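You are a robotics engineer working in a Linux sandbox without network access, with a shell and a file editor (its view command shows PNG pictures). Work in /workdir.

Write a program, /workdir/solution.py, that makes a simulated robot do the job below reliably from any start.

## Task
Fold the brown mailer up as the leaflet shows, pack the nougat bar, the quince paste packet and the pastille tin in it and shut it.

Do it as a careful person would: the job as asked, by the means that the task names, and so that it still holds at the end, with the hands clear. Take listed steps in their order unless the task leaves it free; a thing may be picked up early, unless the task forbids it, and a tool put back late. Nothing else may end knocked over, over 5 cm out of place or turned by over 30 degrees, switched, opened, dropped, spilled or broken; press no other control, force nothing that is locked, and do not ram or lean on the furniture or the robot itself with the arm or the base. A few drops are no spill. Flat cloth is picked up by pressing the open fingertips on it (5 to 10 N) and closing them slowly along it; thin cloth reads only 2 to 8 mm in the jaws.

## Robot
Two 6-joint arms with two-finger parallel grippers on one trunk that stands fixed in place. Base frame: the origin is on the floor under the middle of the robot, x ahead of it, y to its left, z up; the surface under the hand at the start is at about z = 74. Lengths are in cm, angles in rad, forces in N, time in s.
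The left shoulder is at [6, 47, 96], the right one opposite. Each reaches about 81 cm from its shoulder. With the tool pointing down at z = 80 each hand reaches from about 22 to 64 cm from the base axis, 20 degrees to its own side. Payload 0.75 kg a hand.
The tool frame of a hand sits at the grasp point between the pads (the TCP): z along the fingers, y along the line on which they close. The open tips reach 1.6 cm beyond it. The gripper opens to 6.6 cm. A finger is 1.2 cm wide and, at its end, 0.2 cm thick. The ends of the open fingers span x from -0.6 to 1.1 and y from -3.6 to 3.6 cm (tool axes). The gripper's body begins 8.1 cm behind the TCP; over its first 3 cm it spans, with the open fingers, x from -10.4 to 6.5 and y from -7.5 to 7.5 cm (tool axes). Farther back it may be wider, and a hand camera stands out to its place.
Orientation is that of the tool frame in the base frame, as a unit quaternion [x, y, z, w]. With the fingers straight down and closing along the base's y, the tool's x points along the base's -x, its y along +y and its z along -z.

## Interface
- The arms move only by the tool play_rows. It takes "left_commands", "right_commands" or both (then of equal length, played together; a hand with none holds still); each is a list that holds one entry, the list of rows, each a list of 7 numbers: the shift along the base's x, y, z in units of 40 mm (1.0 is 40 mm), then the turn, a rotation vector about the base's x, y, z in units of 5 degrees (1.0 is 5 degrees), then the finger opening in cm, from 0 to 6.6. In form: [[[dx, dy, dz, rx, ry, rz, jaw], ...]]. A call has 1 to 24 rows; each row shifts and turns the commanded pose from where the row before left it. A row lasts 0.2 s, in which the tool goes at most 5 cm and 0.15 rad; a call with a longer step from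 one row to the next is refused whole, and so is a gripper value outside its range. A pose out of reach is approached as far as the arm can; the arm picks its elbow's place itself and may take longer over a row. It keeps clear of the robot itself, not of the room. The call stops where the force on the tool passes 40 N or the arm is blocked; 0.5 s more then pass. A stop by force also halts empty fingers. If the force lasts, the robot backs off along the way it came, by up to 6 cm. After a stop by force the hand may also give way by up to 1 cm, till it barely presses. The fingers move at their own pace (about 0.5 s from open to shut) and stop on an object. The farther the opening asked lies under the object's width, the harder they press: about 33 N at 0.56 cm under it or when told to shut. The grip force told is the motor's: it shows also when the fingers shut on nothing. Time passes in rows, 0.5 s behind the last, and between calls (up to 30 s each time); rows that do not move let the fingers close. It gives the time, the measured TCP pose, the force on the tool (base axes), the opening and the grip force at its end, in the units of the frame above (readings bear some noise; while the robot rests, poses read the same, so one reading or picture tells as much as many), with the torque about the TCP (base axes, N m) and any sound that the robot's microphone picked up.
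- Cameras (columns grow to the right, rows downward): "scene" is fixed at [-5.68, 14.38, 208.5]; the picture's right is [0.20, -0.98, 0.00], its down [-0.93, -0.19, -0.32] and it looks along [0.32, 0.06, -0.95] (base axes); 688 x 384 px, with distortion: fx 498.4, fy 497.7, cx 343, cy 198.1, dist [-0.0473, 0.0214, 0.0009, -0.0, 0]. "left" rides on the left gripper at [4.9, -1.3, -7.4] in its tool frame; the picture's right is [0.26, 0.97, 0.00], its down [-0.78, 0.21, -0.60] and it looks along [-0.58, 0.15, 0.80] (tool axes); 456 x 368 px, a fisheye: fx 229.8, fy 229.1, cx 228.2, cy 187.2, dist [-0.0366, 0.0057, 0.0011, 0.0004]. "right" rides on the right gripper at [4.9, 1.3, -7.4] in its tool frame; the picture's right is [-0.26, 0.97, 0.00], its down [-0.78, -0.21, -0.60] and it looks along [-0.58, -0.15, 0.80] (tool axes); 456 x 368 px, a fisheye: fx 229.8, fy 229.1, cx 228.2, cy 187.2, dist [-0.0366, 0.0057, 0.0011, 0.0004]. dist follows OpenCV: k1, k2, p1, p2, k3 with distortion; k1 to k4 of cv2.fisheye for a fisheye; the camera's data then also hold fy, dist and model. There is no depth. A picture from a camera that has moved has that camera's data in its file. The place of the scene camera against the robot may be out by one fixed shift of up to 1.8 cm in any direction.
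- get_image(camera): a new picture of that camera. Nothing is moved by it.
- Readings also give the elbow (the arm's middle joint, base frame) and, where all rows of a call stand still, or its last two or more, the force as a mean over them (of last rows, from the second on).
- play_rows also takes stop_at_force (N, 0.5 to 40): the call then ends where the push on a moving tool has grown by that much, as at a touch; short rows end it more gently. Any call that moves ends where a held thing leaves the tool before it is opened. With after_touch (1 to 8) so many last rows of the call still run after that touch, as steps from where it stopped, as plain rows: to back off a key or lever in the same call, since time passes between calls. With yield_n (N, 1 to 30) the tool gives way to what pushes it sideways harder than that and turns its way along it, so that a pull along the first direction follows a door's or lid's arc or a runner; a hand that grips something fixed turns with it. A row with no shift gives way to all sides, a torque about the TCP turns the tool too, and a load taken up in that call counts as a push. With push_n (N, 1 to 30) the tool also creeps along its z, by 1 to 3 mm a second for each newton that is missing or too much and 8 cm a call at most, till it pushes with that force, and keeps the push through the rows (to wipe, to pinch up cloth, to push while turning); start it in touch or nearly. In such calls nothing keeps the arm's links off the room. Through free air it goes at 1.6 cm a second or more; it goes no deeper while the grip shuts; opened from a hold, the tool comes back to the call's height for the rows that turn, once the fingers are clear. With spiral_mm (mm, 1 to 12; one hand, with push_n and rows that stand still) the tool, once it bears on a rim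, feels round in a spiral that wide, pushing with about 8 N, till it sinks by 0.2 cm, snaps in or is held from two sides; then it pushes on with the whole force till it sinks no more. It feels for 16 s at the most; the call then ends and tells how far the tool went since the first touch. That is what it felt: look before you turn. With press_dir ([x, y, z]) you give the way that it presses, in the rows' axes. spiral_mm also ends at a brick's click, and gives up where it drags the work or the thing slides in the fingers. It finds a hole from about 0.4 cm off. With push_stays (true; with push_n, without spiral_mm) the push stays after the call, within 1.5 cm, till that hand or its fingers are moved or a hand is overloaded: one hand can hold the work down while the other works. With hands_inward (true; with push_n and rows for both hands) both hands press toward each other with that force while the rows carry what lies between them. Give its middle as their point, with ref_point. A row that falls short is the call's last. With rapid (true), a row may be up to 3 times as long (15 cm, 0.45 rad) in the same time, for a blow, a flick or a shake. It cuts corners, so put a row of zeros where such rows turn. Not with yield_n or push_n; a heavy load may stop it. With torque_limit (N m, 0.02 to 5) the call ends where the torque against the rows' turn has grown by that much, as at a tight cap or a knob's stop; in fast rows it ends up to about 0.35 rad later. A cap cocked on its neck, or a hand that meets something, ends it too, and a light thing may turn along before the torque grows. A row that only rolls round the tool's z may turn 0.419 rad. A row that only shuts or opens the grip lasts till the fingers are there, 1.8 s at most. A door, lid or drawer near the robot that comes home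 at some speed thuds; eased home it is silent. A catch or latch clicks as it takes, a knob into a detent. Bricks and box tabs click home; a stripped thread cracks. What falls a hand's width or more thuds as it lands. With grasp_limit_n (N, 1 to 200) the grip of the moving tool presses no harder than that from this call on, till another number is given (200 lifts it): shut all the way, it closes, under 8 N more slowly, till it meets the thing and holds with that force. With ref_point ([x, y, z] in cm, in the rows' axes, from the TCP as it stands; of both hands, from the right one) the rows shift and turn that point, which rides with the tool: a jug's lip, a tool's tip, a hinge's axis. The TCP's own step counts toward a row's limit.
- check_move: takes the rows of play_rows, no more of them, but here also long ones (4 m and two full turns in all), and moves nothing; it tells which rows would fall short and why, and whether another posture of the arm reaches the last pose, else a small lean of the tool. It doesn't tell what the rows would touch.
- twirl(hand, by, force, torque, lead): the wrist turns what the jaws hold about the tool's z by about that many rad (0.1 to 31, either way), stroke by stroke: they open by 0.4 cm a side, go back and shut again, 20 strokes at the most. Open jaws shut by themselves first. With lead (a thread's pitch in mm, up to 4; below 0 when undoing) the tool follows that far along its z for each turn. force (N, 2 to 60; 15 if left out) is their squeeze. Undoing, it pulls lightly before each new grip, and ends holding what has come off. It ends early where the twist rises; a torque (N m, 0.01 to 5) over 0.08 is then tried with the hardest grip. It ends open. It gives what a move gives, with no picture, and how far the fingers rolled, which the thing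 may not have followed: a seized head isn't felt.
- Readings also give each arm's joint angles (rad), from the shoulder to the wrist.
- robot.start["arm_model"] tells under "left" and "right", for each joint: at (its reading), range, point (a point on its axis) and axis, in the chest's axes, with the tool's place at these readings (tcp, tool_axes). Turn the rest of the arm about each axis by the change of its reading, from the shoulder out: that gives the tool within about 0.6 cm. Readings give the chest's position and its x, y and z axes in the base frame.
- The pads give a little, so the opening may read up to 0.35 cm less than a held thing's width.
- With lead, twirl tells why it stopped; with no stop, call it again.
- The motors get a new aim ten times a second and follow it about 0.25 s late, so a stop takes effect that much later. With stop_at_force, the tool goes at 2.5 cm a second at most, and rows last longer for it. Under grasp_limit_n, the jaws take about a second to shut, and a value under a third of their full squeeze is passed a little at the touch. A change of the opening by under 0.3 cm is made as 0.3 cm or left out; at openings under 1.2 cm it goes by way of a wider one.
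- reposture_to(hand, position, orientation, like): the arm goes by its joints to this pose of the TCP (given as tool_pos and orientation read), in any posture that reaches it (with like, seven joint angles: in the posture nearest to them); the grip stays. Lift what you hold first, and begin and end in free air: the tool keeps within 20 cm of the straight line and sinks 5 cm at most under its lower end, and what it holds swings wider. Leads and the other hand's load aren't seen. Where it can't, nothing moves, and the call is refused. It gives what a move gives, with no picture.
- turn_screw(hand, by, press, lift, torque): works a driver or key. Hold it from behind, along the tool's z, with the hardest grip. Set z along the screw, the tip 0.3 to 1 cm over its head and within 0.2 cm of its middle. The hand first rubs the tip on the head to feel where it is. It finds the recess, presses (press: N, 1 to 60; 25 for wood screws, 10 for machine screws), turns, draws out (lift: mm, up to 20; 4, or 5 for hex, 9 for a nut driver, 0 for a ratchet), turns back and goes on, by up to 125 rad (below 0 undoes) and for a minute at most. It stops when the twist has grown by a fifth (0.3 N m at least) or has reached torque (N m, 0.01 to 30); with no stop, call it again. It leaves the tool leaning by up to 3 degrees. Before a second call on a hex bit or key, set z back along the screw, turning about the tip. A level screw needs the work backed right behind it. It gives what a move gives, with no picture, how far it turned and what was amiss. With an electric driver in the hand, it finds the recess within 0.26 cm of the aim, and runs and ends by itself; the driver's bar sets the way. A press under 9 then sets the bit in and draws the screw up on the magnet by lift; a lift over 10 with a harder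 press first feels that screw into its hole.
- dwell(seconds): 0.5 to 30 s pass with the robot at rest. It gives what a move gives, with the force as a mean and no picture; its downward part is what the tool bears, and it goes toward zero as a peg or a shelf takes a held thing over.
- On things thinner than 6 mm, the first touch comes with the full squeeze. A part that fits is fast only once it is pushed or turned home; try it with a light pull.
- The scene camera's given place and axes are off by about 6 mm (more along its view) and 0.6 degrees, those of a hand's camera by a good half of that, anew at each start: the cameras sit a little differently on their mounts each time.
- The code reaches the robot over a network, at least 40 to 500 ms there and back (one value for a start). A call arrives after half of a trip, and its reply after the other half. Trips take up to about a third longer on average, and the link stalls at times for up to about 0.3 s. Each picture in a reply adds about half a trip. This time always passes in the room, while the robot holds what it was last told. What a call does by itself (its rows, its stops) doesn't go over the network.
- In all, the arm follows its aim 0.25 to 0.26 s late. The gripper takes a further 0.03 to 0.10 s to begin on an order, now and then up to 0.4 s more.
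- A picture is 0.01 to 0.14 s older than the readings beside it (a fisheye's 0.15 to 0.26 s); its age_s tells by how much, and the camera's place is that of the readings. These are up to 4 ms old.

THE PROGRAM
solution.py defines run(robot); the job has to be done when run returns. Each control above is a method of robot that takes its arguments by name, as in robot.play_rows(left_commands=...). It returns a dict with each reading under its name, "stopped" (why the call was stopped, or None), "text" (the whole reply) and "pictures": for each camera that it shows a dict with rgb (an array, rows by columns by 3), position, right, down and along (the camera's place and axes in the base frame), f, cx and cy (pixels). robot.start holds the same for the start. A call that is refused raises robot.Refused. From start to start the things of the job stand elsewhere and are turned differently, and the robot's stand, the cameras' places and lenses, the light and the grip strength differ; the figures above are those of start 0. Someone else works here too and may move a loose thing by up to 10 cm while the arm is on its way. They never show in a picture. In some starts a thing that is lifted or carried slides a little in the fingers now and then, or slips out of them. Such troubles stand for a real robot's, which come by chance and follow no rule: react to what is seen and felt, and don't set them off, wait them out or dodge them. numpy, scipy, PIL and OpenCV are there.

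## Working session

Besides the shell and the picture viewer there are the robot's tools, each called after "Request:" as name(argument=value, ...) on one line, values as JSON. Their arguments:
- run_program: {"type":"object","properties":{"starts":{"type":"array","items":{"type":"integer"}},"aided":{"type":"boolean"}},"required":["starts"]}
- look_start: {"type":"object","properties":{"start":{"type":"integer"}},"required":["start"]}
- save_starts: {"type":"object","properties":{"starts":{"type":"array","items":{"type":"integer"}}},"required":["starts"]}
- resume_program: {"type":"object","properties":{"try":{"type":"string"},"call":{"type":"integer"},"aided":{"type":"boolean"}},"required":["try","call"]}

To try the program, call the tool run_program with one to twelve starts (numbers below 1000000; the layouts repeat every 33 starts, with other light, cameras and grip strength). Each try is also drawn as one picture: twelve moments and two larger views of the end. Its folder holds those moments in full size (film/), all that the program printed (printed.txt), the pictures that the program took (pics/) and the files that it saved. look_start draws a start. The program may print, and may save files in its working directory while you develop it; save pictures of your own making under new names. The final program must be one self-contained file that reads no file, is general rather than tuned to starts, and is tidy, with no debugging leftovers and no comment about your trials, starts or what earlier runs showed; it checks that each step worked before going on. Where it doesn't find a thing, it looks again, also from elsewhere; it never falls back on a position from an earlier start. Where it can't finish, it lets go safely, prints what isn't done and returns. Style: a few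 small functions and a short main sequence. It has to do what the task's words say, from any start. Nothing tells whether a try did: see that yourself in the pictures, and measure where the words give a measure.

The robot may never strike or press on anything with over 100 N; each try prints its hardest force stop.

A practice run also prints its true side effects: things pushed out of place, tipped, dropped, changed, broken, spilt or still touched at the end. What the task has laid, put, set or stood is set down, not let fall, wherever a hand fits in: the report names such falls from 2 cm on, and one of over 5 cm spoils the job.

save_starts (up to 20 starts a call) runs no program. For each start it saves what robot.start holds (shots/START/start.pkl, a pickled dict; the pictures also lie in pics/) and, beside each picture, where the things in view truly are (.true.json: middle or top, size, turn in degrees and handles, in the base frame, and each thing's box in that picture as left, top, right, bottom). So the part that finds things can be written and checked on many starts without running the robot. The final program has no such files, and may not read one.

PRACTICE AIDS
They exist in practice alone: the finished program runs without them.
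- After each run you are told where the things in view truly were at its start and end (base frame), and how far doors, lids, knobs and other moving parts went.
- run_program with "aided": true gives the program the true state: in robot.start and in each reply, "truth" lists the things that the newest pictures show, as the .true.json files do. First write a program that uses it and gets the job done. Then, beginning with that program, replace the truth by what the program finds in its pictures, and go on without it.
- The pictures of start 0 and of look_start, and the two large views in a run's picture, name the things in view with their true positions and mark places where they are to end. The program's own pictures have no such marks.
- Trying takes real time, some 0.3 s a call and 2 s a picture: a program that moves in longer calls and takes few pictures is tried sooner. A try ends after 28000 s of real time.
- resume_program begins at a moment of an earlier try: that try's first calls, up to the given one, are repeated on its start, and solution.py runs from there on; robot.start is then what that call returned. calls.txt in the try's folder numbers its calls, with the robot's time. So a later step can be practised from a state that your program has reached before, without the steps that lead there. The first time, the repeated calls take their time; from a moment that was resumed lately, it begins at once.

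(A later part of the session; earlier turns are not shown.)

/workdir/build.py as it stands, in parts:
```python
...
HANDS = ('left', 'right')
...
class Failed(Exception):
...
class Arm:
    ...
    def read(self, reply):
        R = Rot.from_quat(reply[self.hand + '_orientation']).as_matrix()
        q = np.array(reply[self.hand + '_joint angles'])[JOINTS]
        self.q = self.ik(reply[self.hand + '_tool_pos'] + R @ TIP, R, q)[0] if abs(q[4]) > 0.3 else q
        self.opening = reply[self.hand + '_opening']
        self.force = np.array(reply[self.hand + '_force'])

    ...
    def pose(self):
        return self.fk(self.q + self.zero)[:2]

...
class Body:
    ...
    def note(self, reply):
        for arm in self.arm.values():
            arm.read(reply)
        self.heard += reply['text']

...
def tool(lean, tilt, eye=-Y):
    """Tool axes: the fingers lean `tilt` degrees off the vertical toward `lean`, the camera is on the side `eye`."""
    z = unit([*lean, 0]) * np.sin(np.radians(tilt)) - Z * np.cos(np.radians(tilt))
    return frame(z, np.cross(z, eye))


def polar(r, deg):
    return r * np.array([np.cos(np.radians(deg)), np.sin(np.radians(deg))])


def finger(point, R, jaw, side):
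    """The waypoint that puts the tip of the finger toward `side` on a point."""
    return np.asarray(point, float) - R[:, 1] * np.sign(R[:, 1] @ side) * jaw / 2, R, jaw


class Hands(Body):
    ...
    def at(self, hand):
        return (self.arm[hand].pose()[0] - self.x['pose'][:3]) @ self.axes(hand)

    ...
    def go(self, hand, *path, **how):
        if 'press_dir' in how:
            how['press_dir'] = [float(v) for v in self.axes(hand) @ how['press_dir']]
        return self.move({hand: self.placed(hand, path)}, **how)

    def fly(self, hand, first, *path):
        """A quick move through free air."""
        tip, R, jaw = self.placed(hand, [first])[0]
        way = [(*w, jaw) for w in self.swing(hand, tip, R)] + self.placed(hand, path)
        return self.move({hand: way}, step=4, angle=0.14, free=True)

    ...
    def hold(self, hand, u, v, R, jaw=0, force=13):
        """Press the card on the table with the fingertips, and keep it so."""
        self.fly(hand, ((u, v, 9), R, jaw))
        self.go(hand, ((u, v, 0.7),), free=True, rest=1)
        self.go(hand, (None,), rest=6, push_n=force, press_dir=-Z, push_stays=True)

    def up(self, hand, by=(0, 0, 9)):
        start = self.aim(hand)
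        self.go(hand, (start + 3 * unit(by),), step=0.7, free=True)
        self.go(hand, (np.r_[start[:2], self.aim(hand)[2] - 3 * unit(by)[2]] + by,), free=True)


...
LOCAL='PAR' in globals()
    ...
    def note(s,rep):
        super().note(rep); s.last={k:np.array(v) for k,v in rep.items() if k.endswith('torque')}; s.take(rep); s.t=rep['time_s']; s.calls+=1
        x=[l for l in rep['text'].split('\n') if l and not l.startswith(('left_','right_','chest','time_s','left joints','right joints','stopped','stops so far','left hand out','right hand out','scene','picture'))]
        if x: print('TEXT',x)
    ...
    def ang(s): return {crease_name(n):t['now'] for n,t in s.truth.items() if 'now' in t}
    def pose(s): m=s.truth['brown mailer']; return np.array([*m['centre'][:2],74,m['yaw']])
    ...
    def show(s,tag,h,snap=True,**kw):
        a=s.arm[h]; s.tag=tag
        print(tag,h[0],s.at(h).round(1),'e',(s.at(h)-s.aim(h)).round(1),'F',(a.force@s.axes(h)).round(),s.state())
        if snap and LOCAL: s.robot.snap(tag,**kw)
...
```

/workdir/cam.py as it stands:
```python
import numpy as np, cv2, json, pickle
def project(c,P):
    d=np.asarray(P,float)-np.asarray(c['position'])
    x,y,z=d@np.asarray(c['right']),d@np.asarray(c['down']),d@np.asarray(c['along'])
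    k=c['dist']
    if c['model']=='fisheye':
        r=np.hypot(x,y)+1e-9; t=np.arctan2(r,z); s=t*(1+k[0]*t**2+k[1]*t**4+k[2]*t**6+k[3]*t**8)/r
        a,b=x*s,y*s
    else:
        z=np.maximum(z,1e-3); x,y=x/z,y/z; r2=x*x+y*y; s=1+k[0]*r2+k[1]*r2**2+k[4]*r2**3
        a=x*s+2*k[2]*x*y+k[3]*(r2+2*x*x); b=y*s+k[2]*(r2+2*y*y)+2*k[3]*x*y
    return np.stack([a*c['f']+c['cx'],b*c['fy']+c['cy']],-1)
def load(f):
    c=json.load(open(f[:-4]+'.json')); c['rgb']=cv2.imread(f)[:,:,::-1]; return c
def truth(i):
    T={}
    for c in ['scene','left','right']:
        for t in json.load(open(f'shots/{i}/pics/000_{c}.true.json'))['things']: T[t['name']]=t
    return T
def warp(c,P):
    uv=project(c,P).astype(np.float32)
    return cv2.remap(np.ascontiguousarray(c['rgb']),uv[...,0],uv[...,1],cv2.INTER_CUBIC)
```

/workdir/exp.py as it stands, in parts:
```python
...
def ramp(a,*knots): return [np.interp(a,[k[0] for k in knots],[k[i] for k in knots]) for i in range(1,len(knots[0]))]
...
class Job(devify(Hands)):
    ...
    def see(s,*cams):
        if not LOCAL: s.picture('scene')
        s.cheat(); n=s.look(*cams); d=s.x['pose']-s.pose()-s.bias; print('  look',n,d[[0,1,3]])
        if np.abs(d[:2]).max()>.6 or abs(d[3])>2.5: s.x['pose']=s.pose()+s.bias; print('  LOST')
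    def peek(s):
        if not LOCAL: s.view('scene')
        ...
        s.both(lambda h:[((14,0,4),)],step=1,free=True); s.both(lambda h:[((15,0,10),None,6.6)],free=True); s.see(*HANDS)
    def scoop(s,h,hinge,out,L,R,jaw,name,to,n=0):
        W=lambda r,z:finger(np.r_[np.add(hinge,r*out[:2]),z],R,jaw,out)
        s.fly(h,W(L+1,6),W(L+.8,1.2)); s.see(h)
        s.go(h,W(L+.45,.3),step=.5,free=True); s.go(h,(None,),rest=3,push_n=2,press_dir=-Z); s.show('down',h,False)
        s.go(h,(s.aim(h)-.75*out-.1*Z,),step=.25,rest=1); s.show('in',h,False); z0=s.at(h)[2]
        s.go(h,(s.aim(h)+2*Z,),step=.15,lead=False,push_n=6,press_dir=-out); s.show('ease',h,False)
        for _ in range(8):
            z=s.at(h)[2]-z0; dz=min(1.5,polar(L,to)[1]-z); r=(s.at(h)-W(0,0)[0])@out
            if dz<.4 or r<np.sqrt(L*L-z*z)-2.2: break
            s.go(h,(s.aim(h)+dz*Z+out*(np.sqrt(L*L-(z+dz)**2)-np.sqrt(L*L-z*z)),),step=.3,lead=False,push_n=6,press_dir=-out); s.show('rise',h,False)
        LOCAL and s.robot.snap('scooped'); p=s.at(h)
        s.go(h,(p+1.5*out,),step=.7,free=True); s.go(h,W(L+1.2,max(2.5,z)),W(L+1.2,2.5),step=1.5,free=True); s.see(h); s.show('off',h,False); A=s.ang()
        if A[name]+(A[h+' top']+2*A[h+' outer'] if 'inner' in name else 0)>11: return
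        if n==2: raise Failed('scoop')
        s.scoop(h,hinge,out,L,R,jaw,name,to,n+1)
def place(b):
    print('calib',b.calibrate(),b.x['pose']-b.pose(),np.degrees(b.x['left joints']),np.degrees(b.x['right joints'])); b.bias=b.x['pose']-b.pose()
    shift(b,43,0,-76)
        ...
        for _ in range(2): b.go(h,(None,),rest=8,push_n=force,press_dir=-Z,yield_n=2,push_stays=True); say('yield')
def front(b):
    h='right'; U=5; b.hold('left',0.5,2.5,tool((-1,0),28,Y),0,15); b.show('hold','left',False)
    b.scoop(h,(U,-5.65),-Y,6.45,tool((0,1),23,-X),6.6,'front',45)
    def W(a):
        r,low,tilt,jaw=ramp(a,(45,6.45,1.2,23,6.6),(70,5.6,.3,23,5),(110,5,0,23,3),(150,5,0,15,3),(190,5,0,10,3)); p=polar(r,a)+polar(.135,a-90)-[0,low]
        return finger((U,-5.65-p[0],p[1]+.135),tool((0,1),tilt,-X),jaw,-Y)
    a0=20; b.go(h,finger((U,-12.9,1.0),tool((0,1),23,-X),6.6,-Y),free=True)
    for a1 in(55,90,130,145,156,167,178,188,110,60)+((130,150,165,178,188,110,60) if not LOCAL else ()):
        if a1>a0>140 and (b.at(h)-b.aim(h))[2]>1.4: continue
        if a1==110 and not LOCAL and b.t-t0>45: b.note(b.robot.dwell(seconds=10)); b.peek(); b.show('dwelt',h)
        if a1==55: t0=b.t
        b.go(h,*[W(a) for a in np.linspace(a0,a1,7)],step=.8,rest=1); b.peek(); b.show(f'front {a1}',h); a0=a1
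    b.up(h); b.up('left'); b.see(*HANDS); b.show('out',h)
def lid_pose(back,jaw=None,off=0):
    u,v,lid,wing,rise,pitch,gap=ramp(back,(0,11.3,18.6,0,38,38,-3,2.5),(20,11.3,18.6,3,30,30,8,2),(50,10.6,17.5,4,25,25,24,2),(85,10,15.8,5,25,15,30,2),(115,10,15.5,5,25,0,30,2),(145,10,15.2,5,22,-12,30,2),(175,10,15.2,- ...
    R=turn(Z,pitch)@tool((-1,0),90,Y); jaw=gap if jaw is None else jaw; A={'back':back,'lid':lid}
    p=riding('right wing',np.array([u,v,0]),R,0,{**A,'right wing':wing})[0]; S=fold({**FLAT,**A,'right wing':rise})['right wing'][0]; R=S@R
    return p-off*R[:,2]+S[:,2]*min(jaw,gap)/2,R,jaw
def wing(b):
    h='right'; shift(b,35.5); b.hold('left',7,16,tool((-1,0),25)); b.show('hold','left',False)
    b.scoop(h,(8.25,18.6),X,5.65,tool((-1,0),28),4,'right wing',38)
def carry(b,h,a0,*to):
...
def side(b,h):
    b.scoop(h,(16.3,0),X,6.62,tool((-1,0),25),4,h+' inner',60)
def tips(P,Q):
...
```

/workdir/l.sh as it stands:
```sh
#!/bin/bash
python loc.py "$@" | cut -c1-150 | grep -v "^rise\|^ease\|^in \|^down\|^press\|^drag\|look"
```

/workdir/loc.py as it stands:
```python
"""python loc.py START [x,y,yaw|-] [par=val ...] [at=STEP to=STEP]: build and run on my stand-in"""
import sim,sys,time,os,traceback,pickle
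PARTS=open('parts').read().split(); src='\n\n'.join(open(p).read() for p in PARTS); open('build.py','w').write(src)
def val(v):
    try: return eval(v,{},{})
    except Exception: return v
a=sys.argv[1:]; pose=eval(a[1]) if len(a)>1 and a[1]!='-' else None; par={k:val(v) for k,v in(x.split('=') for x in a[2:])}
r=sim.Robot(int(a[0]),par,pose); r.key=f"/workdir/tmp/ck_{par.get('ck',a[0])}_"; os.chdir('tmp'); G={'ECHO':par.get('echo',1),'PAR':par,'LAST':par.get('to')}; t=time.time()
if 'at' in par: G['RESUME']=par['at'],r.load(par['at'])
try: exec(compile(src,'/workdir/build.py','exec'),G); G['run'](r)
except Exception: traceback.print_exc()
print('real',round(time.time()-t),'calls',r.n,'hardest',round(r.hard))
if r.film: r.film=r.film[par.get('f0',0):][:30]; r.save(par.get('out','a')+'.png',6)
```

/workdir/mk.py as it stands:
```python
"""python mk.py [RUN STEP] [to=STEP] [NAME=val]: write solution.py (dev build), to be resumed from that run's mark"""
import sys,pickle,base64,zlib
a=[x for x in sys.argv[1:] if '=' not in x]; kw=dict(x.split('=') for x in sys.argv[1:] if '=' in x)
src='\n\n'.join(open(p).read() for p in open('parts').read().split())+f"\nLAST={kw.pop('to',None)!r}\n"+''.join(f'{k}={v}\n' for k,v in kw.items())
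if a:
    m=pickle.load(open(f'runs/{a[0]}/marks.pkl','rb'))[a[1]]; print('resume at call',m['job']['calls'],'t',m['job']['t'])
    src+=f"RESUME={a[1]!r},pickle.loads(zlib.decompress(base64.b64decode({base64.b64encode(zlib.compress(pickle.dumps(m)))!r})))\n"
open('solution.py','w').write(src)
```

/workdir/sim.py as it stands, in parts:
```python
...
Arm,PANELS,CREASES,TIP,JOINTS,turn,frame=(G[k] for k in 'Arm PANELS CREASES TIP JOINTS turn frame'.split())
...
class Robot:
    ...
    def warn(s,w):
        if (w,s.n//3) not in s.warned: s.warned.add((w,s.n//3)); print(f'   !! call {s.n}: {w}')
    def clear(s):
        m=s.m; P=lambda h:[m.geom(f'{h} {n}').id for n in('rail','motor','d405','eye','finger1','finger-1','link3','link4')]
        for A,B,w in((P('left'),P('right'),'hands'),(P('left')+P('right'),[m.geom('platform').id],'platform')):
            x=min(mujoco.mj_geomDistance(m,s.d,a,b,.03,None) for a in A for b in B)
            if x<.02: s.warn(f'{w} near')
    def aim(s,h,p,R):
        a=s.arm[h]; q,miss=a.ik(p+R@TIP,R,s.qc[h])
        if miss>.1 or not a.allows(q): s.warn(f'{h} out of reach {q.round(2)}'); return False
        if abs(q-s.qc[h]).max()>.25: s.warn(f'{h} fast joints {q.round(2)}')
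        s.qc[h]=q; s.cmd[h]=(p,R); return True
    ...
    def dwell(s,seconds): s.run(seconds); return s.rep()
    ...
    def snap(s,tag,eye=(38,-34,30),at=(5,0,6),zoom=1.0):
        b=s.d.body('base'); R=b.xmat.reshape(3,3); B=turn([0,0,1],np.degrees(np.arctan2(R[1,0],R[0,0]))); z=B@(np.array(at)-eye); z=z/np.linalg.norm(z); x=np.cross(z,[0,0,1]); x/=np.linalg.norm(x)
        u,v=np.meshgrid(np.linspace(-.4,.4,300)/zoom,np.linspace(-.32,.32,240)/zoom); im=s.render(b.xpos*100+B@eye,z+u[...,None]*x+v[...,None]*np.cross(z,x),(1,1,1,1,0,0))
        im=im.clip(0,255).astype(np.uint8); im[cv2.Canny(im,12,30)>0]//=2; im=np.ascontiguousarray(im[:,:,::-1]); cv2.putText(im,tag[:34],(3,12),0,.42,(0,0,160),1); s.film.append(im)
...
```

```bash
cd /workdir
cat > /tmp/ed.py <<'EOF'
s=open('exp.py').read()
a=s.index('    def scoop('); z=s.index('def place(b')
new='''    def scoop(s,h,hinge,out,L,R,jaw,name,to,n=0,N=8):
        W=lambda r,z:finger(np.r_[np.add(hinge,r*out[:2]),z],R,jaw,out)
        s.fly(h,W(L+1,6),W(L+.8,1.2)); s.see(h)
        s.go(h,W(L+.5,.3),step=.5,free=True); s.go(h,(None,),rest=3,push_n=2,press_dir=-Z); s.show('down',h,False)
        s.go(h,(s.aim(h)-.4*out,),step=.2,rest=4,lead=False,push_n=N-3,press_dir=-out); s.show('in',h,False); p=s.aim(h); H=polar(L,to)[1]
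        way=[(p,)]*3+[(p+(z+2.2)*Z-out*(L-np.sqrt(L*L-max(0,z)**2)),) for z in np.r_[np.linspace(-2.2,0,7)[1:],np.linspace(0,H,15)[1:]]]
        s.go(h,*way,step=1,lead=False,push_n=N,press_dir=-out); s.show('rise',h,False)
        LOCAL and s.robot.snap('scooped'); p=s.at(h)
        s.go(h,(p+1.5*out,),step=.7,free=True); s.go(h,W(L+1.2,max(2.5,H)),W(L+1.2,2.5),step=1.5,free=True); s.see(h); s.show('off',h,False); A=s.ang()
        if A[name]+(A[h+' top']+2*A[h+' outer'] if 'inner' in name else 0)>10: return
        if n==3: raise Failed('scoop')
        s.scoop(h,hinge,out,L,R,jaw,name,to,n+1,N+1.5)
'''
s=s[:a]+new+s[z:]
a=s.index('def front(b'); z=s.index('def lid_pose')
new='''def front(b):
    h='right'; U=5.5; b.hold('left',1,2.3,tool((-1,0),33,-Y),0,17); b.show('hold','left',False)
    b.scoop(h,(U,-5.65),-Y,6.45,tool((0,1),23,-X),6.6,'front',38)
    def W(a):
        r,low,tilt,pitch,jaw=ramp(a,(45,6.45,1.2,23,0,6.6),(70,5.6,.3,23,5,5),(110,5,0,20,15,3),(150,5,0,15,20,3),(190,5,0,10,20,3)); p=polar(r,a)+polar(.135,a-90)-[0,low]
        return finger((U,-5.65-p[0],p[1]+.135),turn(Y,pitch)@tool((0,1),tilt,-X),jaw,-Y)
    a0=20; b.go(h,finger((U,-12.9,1.0),tool((0,1),23,-X),6.6,-Y),free=True)
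    for a1 in(90,128,58,128,'dwell',58,140,'dwell',65):
        if a1=='dwell': b.note(b.robot.dwell(seconds=1 if LOCAL else 15)); b.peek(); b.show('dwelt',h); continue
        b.go(h,*[W(a) for a in np.linspace(a0,a1,9)],step=1.2,rest=1); b.peek(); b.show(f'front {a1}',h); a0=a1
    b.up(h); b.up('left'); b.see(*HANDS); b.show('out',h)
'''
s=s[:a]+new+s[z:]
open('exp.py','w').write(s)
s=open('sim.py').read()
s=s.replace("""x=min(mujoco.mj_geomDistance(m,s.d,a,b,.03,None) for a in A for b in B)
            if x<.02: s.warn(f'{w} near')""","""x,a,b=min((mujoco.mj_geomDistance(m,s.d,a,b,.04,None),a,b) for a in A for b in B)
            if x<.03: s.warn(f'near {m.geom(a).name} / {m.geom(b).name} {int(x*100)}')""")
open('sim.py','w').write(s)
EOF
python /tmp/ed.py; ./l.sh 6 - at=front to=front
```

```text
== front call 19 t 28.5
hold l [0.1 2.7 0.4] e [-0.9  0.4  0. ] F [ 20. -11.  21.] box[-0.4  0.8 -0.2] 
off r [  5.  -10.8   3.8] e [-0.  0.  0.] F [2. 1. 8.] box[ 0.  -0.  -0.2] 
off r [  4.8 -11.1   3.8] e [0. 0. 0.] F [2. 1. 8.] box[-0.   0.  -0.2] F=23
front 90 r [ 5.6 -4.1  6. ] e [ 0.  -0.2  0. ] F [  5. -15.   8.] box[-0.   0.  -0.3] F=87
front 128 r [ 5.6 -1.3  4.8] e [-0.  -0.   0.2] F [  5. -16.   7.] box[-0.   0.  -0.3] F=126
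front 58 r [ 5.5 -6.3  5.6] e [-0.  0.  0.] F [-6. 12. -6.] box[-0.   0.  -0.4] F=69
front 128 r [ 5.6 -1.2  4.8] e [-0.   0.   0.2] F [  5. -16.   7.] box[-0.   0.  -0.4] F=126
dwelt r [ 5.6 -1.2  4.8] e [-0.1  0.   0.2] F [  5. -16.   7.] box[-0.   0.  -0.4] F=126
front 58 r [ 5.5 -6.3  5.6] e [-0.  0.  0.] F [-6. 12. -6.] box[-0.   0.  -0.4] F=69
front 140 r [ 5.6 -0.5  4.1] e [-0.   0.   0.2] F [  5. -17.   8.] box[-0.   0.  -0.4] F=138
dwelt r [ 5.6 -0.5  4.1] e [-0.   0.   0.2] F [  5. -17.   7.] box[-0.   0.  -0.4] F=138
front 65 r [ 5.6 -5.8  5.9] e [-0.  0. -0.] F [-6. 12. -6.] box[-0.   0.  -0.4] F=75
out r [ 6.7 -5.1 14.9] e [-0.  0.  0.] F [-0.  3. -7.] box[-0.   0.1 -0.3] F=74
== wing call 62 t 101.3
time 101.3
real 25 calls 41 hardest 34
```

```bash
cd /workdir && python loc.py 6 - at=front to=front | head -12 | cut -c1-150; python mk.py 018_start6 front to=rears ROCK=1 STOPS=2
```

```text
== front call 19 t 28.5
hold l [0.1 2.7 0.4] e [-0.9  0.4  0. ] F [ 20. -11.  21.] box[-0.4  0.8 -0.2] 
  look 380 [-0.04 -0.05 -0.19]
down r [ 5.5 -9.6  1.3] e [ 0. -0.  0.] F [-1. -1.  8.] box[-0.  -0.1 -0.2] 
in r [ 5.5 -9.5  1.2] e [ 0. -0. -0.] F [  6. -14.  12.] box[-0.  -0.1 -0.2] 
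rise r [ 5.8 -3.3  6.8] e [ 0.3 -0.  -0.6] F [  7. -11.   3.] box[-0.3  0.  -2.2] 
  look 390 [ 0.02 -0.03 -0.17]
off r [  5.  -10.8   3.8] e [-0.  0.  0.] F [2. 1. 8.] box[ 0.  -0.  -0.2] 
  look 382 [ 0.02 -0.02 -0.19]
down r [ 5.5 -9.6  1.3] e [0. 0. 0.] F [  7. -10.   8.] box[ 0.  -0.  -0.2] 
in r [ 5.4 -9.   1.2] e [-0.1 -0.  -0. ] F [  8. -16.  10.] box[ 0.  -0.  -0.2] 
rise r [ 6.  -6.5  5.5] e [ 0.5 -0.  -1.9] F [ 1. -7. -5.] box[-0.6 -0.  -3.5] F=41
resume at call 30 t 39.2
```

```bash
cd /workdir && python - <<'EOF'
s=open('exp.py').read()
s=s.replace("s.go(h,(s.aim(h)-.4*out,),step=.2,rest=4,lead=False,push_n=N-3,press_dir=-out)","s.go(h,(s.aim(h)+.5*Z,),(s.aim(h)+.5*Z-.8*out,),step=.25,rest=3,lead=False,push_n=N-1,press_dir=-out)")
s=s.replace("(z+2.2)*Z","(z+1.5)*Z").replace("np.linspace(-2.2,0,7)[1:],np.linspace(0,H,15)[1:]","np.linspace(-1.5,0,6)[1:],np.linspace(0,H,16)[1:]")
open('exp.py','w').write(s)
EOF
python loc.py 6 - at=front to=front | head -8 | cut -c1-150; python mk.py 018_start6 front to=rears ROCK=1 STOPS=2
```

```text
== front call 19 t 28.5
hold l [0.1 2.7 0.4] e [-0.9  0.4  0. ] F [ 20. -11.  21.] box[-0.4  0.8 -0.2] 
  look 380 [-0.04 -0.05 -0.19]
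down r [ 5.5 -9.6  1.3] e [ 0. -0.  0.] F [-1. -1.  8.] box[-0.  -0.1 -0.2] 
in r [ 5.9 -8.7  1.2] e [ 0.4 -0.  -0.5] F [  7. -15.   9.] box[-0.1 -0.1 -0.7] 
rise r [ 6.6 -6.8  4.7] e [ 1.1 -0.  -2.5] F [ 1. -8. -5.] box[-0.7 -0.1 -3.9] F=32
  look 387 [ 0.04 -0.06 -0.17]
off r [  4.6 -11.3   3.8] e [-0.  0. -0.] F [2. 1. 8.] box[ 0.  -0.1 -0.2] F=18
resume at call 30 t 39.2
```

Request:
resume_program(try="018_start6", call=30, aided=true)

```text
start 6: the program ran to its end; ended at 122 s after 56 calls; force stops 0; side effects: treat box is still touched; picture: runs/019_start6/film.png
truly, at the start (base frame, cm): brown mailer middle [34.0, 12.4, 74.1], turned -94.0 degrees; nougat bar middle [26.1, 46.5, 74.8], turned 12.0 degrees; brown mailer inside top [34.4, 12.4, 74.3], turned -94.0 degrees; quince paste packet middle [24.4, -17.4, 74.8], turned -137.0 degrees; pastille tin middle [40.6, 44.3, 74.8], turned 46.0 degrees; brown mailer right outer wall middle [33.2, -0.1, 74.1], turned to -0.0 degrees (shut 90.0, open 0.0); brown mailer right front ear middle [24.5, 1.5, 74.1], turned to -0.0 degrees (shut 90.0, open 0.0); brown mailer right wall top middle [33.0, -3.7, 74.1], turned to 0.0 degrees (shut 90.0, open 0.0); brown mailer right inner wall middle [32.7, -7.2, 74.1], turned to 0.0 degrees (shut 90.0, open 0.0); brown mailer front wall middle [25.1, 13.0, 74.1], turned to 0.0 degrees (shut 90.0, open 0.0); brown mailer right back ear middle [42.0, 0.4, 74.1], turned to 0.0 degrees (shut 90.0, open 0.0); brown mailer back wall middle [42.9, 11.9, 74.1], turned to -0.0 degrees (shut 90.0, open 0.0); brown mailer left inner wall middle [35.3, 32.1, 74.1], turned to 0.0 degrees (shut 90.0, open 0.0); brown mailer right lid wing middle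 [51.0, 0.7, 74.1], turned to 0.0 degrees (shut 90.0, open 0.0); brown mailer left front ear middle [26.0, 24.5, 74.1], turned to -0.0 degrees (shut 90.0, open 0.0); brown mailer left outer wall middle [34.8, 25.0, 74.1], turned to -0.0 degrees (shut 90.0, open 0.0)
truly, at the end (base frame, cm): brown mailer middle [45.1, -0.1, 74.1], turned -68.0 degrees; nougat bar middle [26.1, 46.5, 74.8], turned 12.0 degrees; brown mailer inside top [45.4, 0.0, 74.3], turned -68.0 degrees; quince paste packet middle [24.4, -17.4, 74.8], turned -137.0 degrees; pastille tin middle [40.6, 44.3, 74.8], turned 46.0 degrees; brown mailer back wall middle [53.3, 3.2, 74.1], turned to 0.0 degrees (shut 90.0, open 0.0); brown mailer front wall middle [36.8, -3.4, 74.1], turned to 0.0 degrees (shut 90.0, open 0.0); brown mailer left outer wall middle [40.4, 11.6, 74.2], turned to 0.1 degrees (shut 90.0, open 0.0); brown mailer right front ear middle [41.2, -14.0, 74.2], turned to 0.0 degrees (shut 90.0, open 0.0); brown mailer left back ear middle [48.9, 13.8, 74.2], turned to 0.1 degrees (shut 90.0, open 0.0); brown mailer left front ear middle [32.6, 7.3, 74.2], turned to 0.1 degrees (shut 90.0, open 0.0); brown mailer left wall top middle [39.0, 14.9, 74.2], turned to 0.1 degrees (shut 90.0, open 0.0); brown mailer right outer wall middle [49.7, -11.8, 74.2], turned to 0.0 degrees (shut 90.0, open 0.0); brown mailer right back ear middle [57.5, -7.5, 74.2], turned to 0.0 degrees (shut 90.0, open 0.0); brown mailer lid middle [61.4, 6.4, 74.1], turned to -0.0 degrees (shut 90.0, open 0.0); brown mailer left lid wing middle [57.5, 16.3, 74.2], turned to 0.0 degrees (shut 90.0, open 0.0)
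truly, parts that move: brown mailer right outer wall turns from 90 (shut) to 0 (open) degrees: -0 at the start, -0 to -0 on the way, 0 at the end; brown mailer right front ear turns from 90 (shut) to 0 (open) degrees: -0 at the start, -0 to -0 on the way, 0 at the end; brown mailer right wall top turns from 90 (shut) to 0 (open) degrees: 0 at the start, 0 to 0.2 on the way, 0.2 at the end; brown mailer right inner wall turns from 90 (shut) to 0 (open) degrees: 0 at the start, 0 to 0 on the way, -0 at the end; brown mailer front wall turns from 90 (shut) to 0 (open) degrees: 0 at the start, 0 to 0.9 on the way, 0 at the end; brown mailer right back ear turns from 90 (shut) to 0 (open) degrees: 0 at the start, 0 to 0 on the way, 0 at the end; brown mailer back wall turns from 90 (shut) to 0 (open) degrees: -0 at the start, -0 to -0 on the way, 0 at the end; brown mailer left inner wall turns from 90 (shut) to 0 (open) degrees: 0 at the start, 0 to 0 on the way, -0 at the end
```

```bash
cd /workdir; cat > lg.sh <<'EOF'
#!/bin/bash
d=${1:-$(ls -d runs/* | tail -1)}; echo $d; cut -c1-${2:-170} $d/log.txt | grep -v "^press\|^dragged\|  look"
EOF
chmod +x lg.sh; ./lg.sh
```

```text
runs/019_start6
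== front call 30 t 39.2
hold l [0.3 2.6 0.2] e [-0.7  0.3  0. ] F [12. -9. 19.] box[-0.6  0.7 -1. ] 
down r [ 5.5 -9.7  1.5] e [-0.  -0.1  0. ] F [ 1. -4. 11.] box[-0.2 -0.1 -0.5] 
in r [ 5.6 -8.7  1.5] e [ 0.1 -0.  -0.5] F [  8. -16.   9.] box[-0.4 -0.1 -0.5] 
rise r [ 5.6 -1.7  6.6] e [ 0.1 -0.  -0.8] F [ 10. -12.   2.] box[-0.9 -0.1 -2.5] 
off r [  4.8 -11.3   4.6] e [-0.1 -0.2  0.8] F [-2.  3.  5.] box[-0.2 -0.1 -0.2] 
down r [ 5.5 -9.5  1.5] e [-0.   0.1  0. ] F [ 8. -9.  4.] box[-0.2 -0.1 -0.2] 
in r [ 5.4 -8.3  1.4] e [-0.1  0.  -0.6] F [  9. -18.   7.] box[-0.7 -0.2 -2.2] 
rise r [ 5.4 -0.3  7.1] e [-0.1  0.  -0.4] F [  9. -13.   1.] box[-1.2 -0.3 -4.2] 
off r [  4.4 -11.9   5. ] e [-0.3 -0.3  1.2] F [-3.  3.  3.] box[-0.2 -0.  -0.7] 
down r [ 5.5 -9.5  1.5] e [0. 0. 0.] F [ 5. -9.  5.] box[-0.1 -0.1 -0.7] 
in r [ 5.4 -4.9  2. ] e [-0.1 -0.  -0.1] F [  7. -12.   3.] box[-0.1 -0.1 -0.7] 
rise r [5.8 5.1 6.9] e [ 0.3  0.  -0.6] F [  8. -19.   1.] box[-0.1 -0.1 -0.7] 
off r [  4.4 -10.6   5.8] e [-1.1 -0.4  2. ] F [-2.  3.  5.] box[-0.2 -0.1 -0.6] 
down r [ 5.4 -9.4  1.6] e [-0.1  0.1  0. ] F [  6. -10.   3.] box[-0.1 -0.1 -0.7] 
in r [ 5.6 -4.2  2. ] e [ 0.1  0.  -0.1] F [  7. -13.   3.] box[-0.1 -0.1 -0.7] 
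rise r [6.3 6.2 6.7] e [ 0.8 -0.  -0.9] F [  9. -19.   2.] box[-0.2 -0.1 -0.7] 
off r [  3.3 -10.7   6.4] e [-2.2 -0.5  2.6] F [-3.  3.  4.] box[-0.3 -0.2 -0.5] 
FAILED scoop
time 121.4
```

```bash
cd /workdir
cat > /tmp/ed.py <<'EOF'
s=open('exp.py').read()
a=s.index('    def scoop('); z=s.index('def place(b')
new='''    def scoop(s,h,hinge,out,L,lean,jaw,name,to,variants):
        for n,(tilt,N,dz,din) in enumerate(variants):
            R=lean(tilt); W=lambda r,z:finger(np.r_[np.add(hinge,r*out[:2]),z],R,jaw,out)
            if n==0: s.fly(h,W(L+1,6),W(L+.8,1.2)); s.see(h)
            else: s.x['pose']=s.pose()+s.bias
            s.go(h,W(L+.8,1.2),W(L+.5,.3),step=.8,free=True); s.go(h,(None,),rest=3,push_n=2,press_dir=-Z); s.show(f'down {tilt,N,dz,din}',h,False)
            s.go(h,(s.aim(h)-din*out+dz*Z,),step=.25,rest=1); s.show('in',h,False); p=s.aim(h); H=polar(L,to)[1]
            way=[(p,)]*4+[(p+(z+1.8)*Z-out*(L-np.sqrt(L*L-max(0,z)**2)),) for z in np.r_[np.linspace(-1.8,0,7)[1:],np.linspace(0,H,15)[1:]]]
            s.go(h,*way,step=1,lead=False,**(dict(push_n=N,press_dir=-out) if N else {})); s.show('rise',h,False)
            LOCAL and s.robot.snap('scooped'); p=s.at(h)
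            s.go(h,(p+1.5*out,),step=.7,free=True); s.go(h,W(L+1.2,max(2.5,H)),W(L+1.2,2.5),step=1.5,free=True); s.show('off',h,False); A=s.ang()
            if A[name]+(A[h+' top']+2*A[h+' outer'] if 'inner' in name else 0)>7: s.see(h); return
        raise Failed('scoop')
VAR=[(23,5,-.1,.75),(12,5,-.1,.75),(23,3,-.1,.6),(4,5,-.1,.75),(12,3,-.1,.6),(23,0,-.1,1.2),(23,6.5,-.3,.75)]
def variants(b,k=0):
    i=b.__dict__.setdefault('seed',int(abs(b.bias[3])*1e4))+k; return [VAR[(i+j)%len(VAR)] for j in range(6)]
'''
s=s[:a]+new+s[z:]
s=s.replace("b.scoop(h,(U,-5.65),-Y,6.45,tool((0,1),23,-X),6.6,'front',38)","b.scoop(h,(U,-5.65),-Y,6.45,lambda t:tool((0,1),t,-X),6.6,'front',35,variants(b))")
s=s.replace("b.scoop(h,(8.25,18.6),X,5.65,tool((-1,0),28),4,'right wing',38)","b.scoop(h,(8.25,18.6),X,5.65,lambda t:tool((-1,0),t+12),4,'right wing',40,variants(b,1))")
s=s.replace("b.scoop(h,(16.3,0),X,6.62,tool((-1,0),25),4,h+' inner',60)","b.scoop(h,(16.3,0),X,6.62,lambda t:tool((-1,0),t),4,h+' inner',60,variants(b,2))")
s=s.replace("for a1 in(90,128,58,128,'dwell',58,140,'dwell',65):","for a1 in(128,58,128,'dwell',58):")
open('exp.py','w').write(s)
EOF
python /tmp/ed.py; ./l.sh 6 - at=front to=front; python mk.py to=front STOPS=2
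```

```text
== front call 19 t 28.5
hold l [0.1 2.7 0.4] e [-0.9  0.4  0. ] F [ 20. -11.  21.] box[-0.4  0.8 -0.2] 
off r [  5.5 -10.3   3.8] e [ 0. -0. -0.] F [2. 1. 8.] box[-0.   0.  -0.4] 
off r [  5.5 -10.    2.7] e [-0.  0.  0.] F [2. 0. 7.] box[-0.3  0.  -1.7] F=19
front 128 r [ 5.5 -1.2  4.9] e [-0.1  0.   0.3] F [  6. -16.   8.] box[-0.3 -0.  -1.5] F=122
front 58 r [ 5.5 -6.3  5.7] e [-0.   0.   0.1] F [-6. 11. -5.] box[-0.3 -0.  -1.5] F=67
front 128 r [ 5.5 -1.2  4.9] e [-0.1  0.   0.3] F [  6. -16.   8.] box[-0.3 -0.  -1.5] F=122
dwelt r [ 5.5 -1.2  4.9] e [-0.1  0.   0.3] F [  6. -15.   8.] box[-0.3 -0.  -1.5] F=122
front 58 r [ 5.5 -6.3  5.7] e [-0.   0.   0.1] F [-6. 11. -5.] box[-0.3 -0.  -1.5] F=67
out r [ 6.3 -6.  14.6] e [-0. -0.  0.] F [-0.  3. -7.] box[ 0.  -0.  -0.3] F=66
== wing call 53 t 91.3
time 91.3
real 12 calls 33 hardest 34
```

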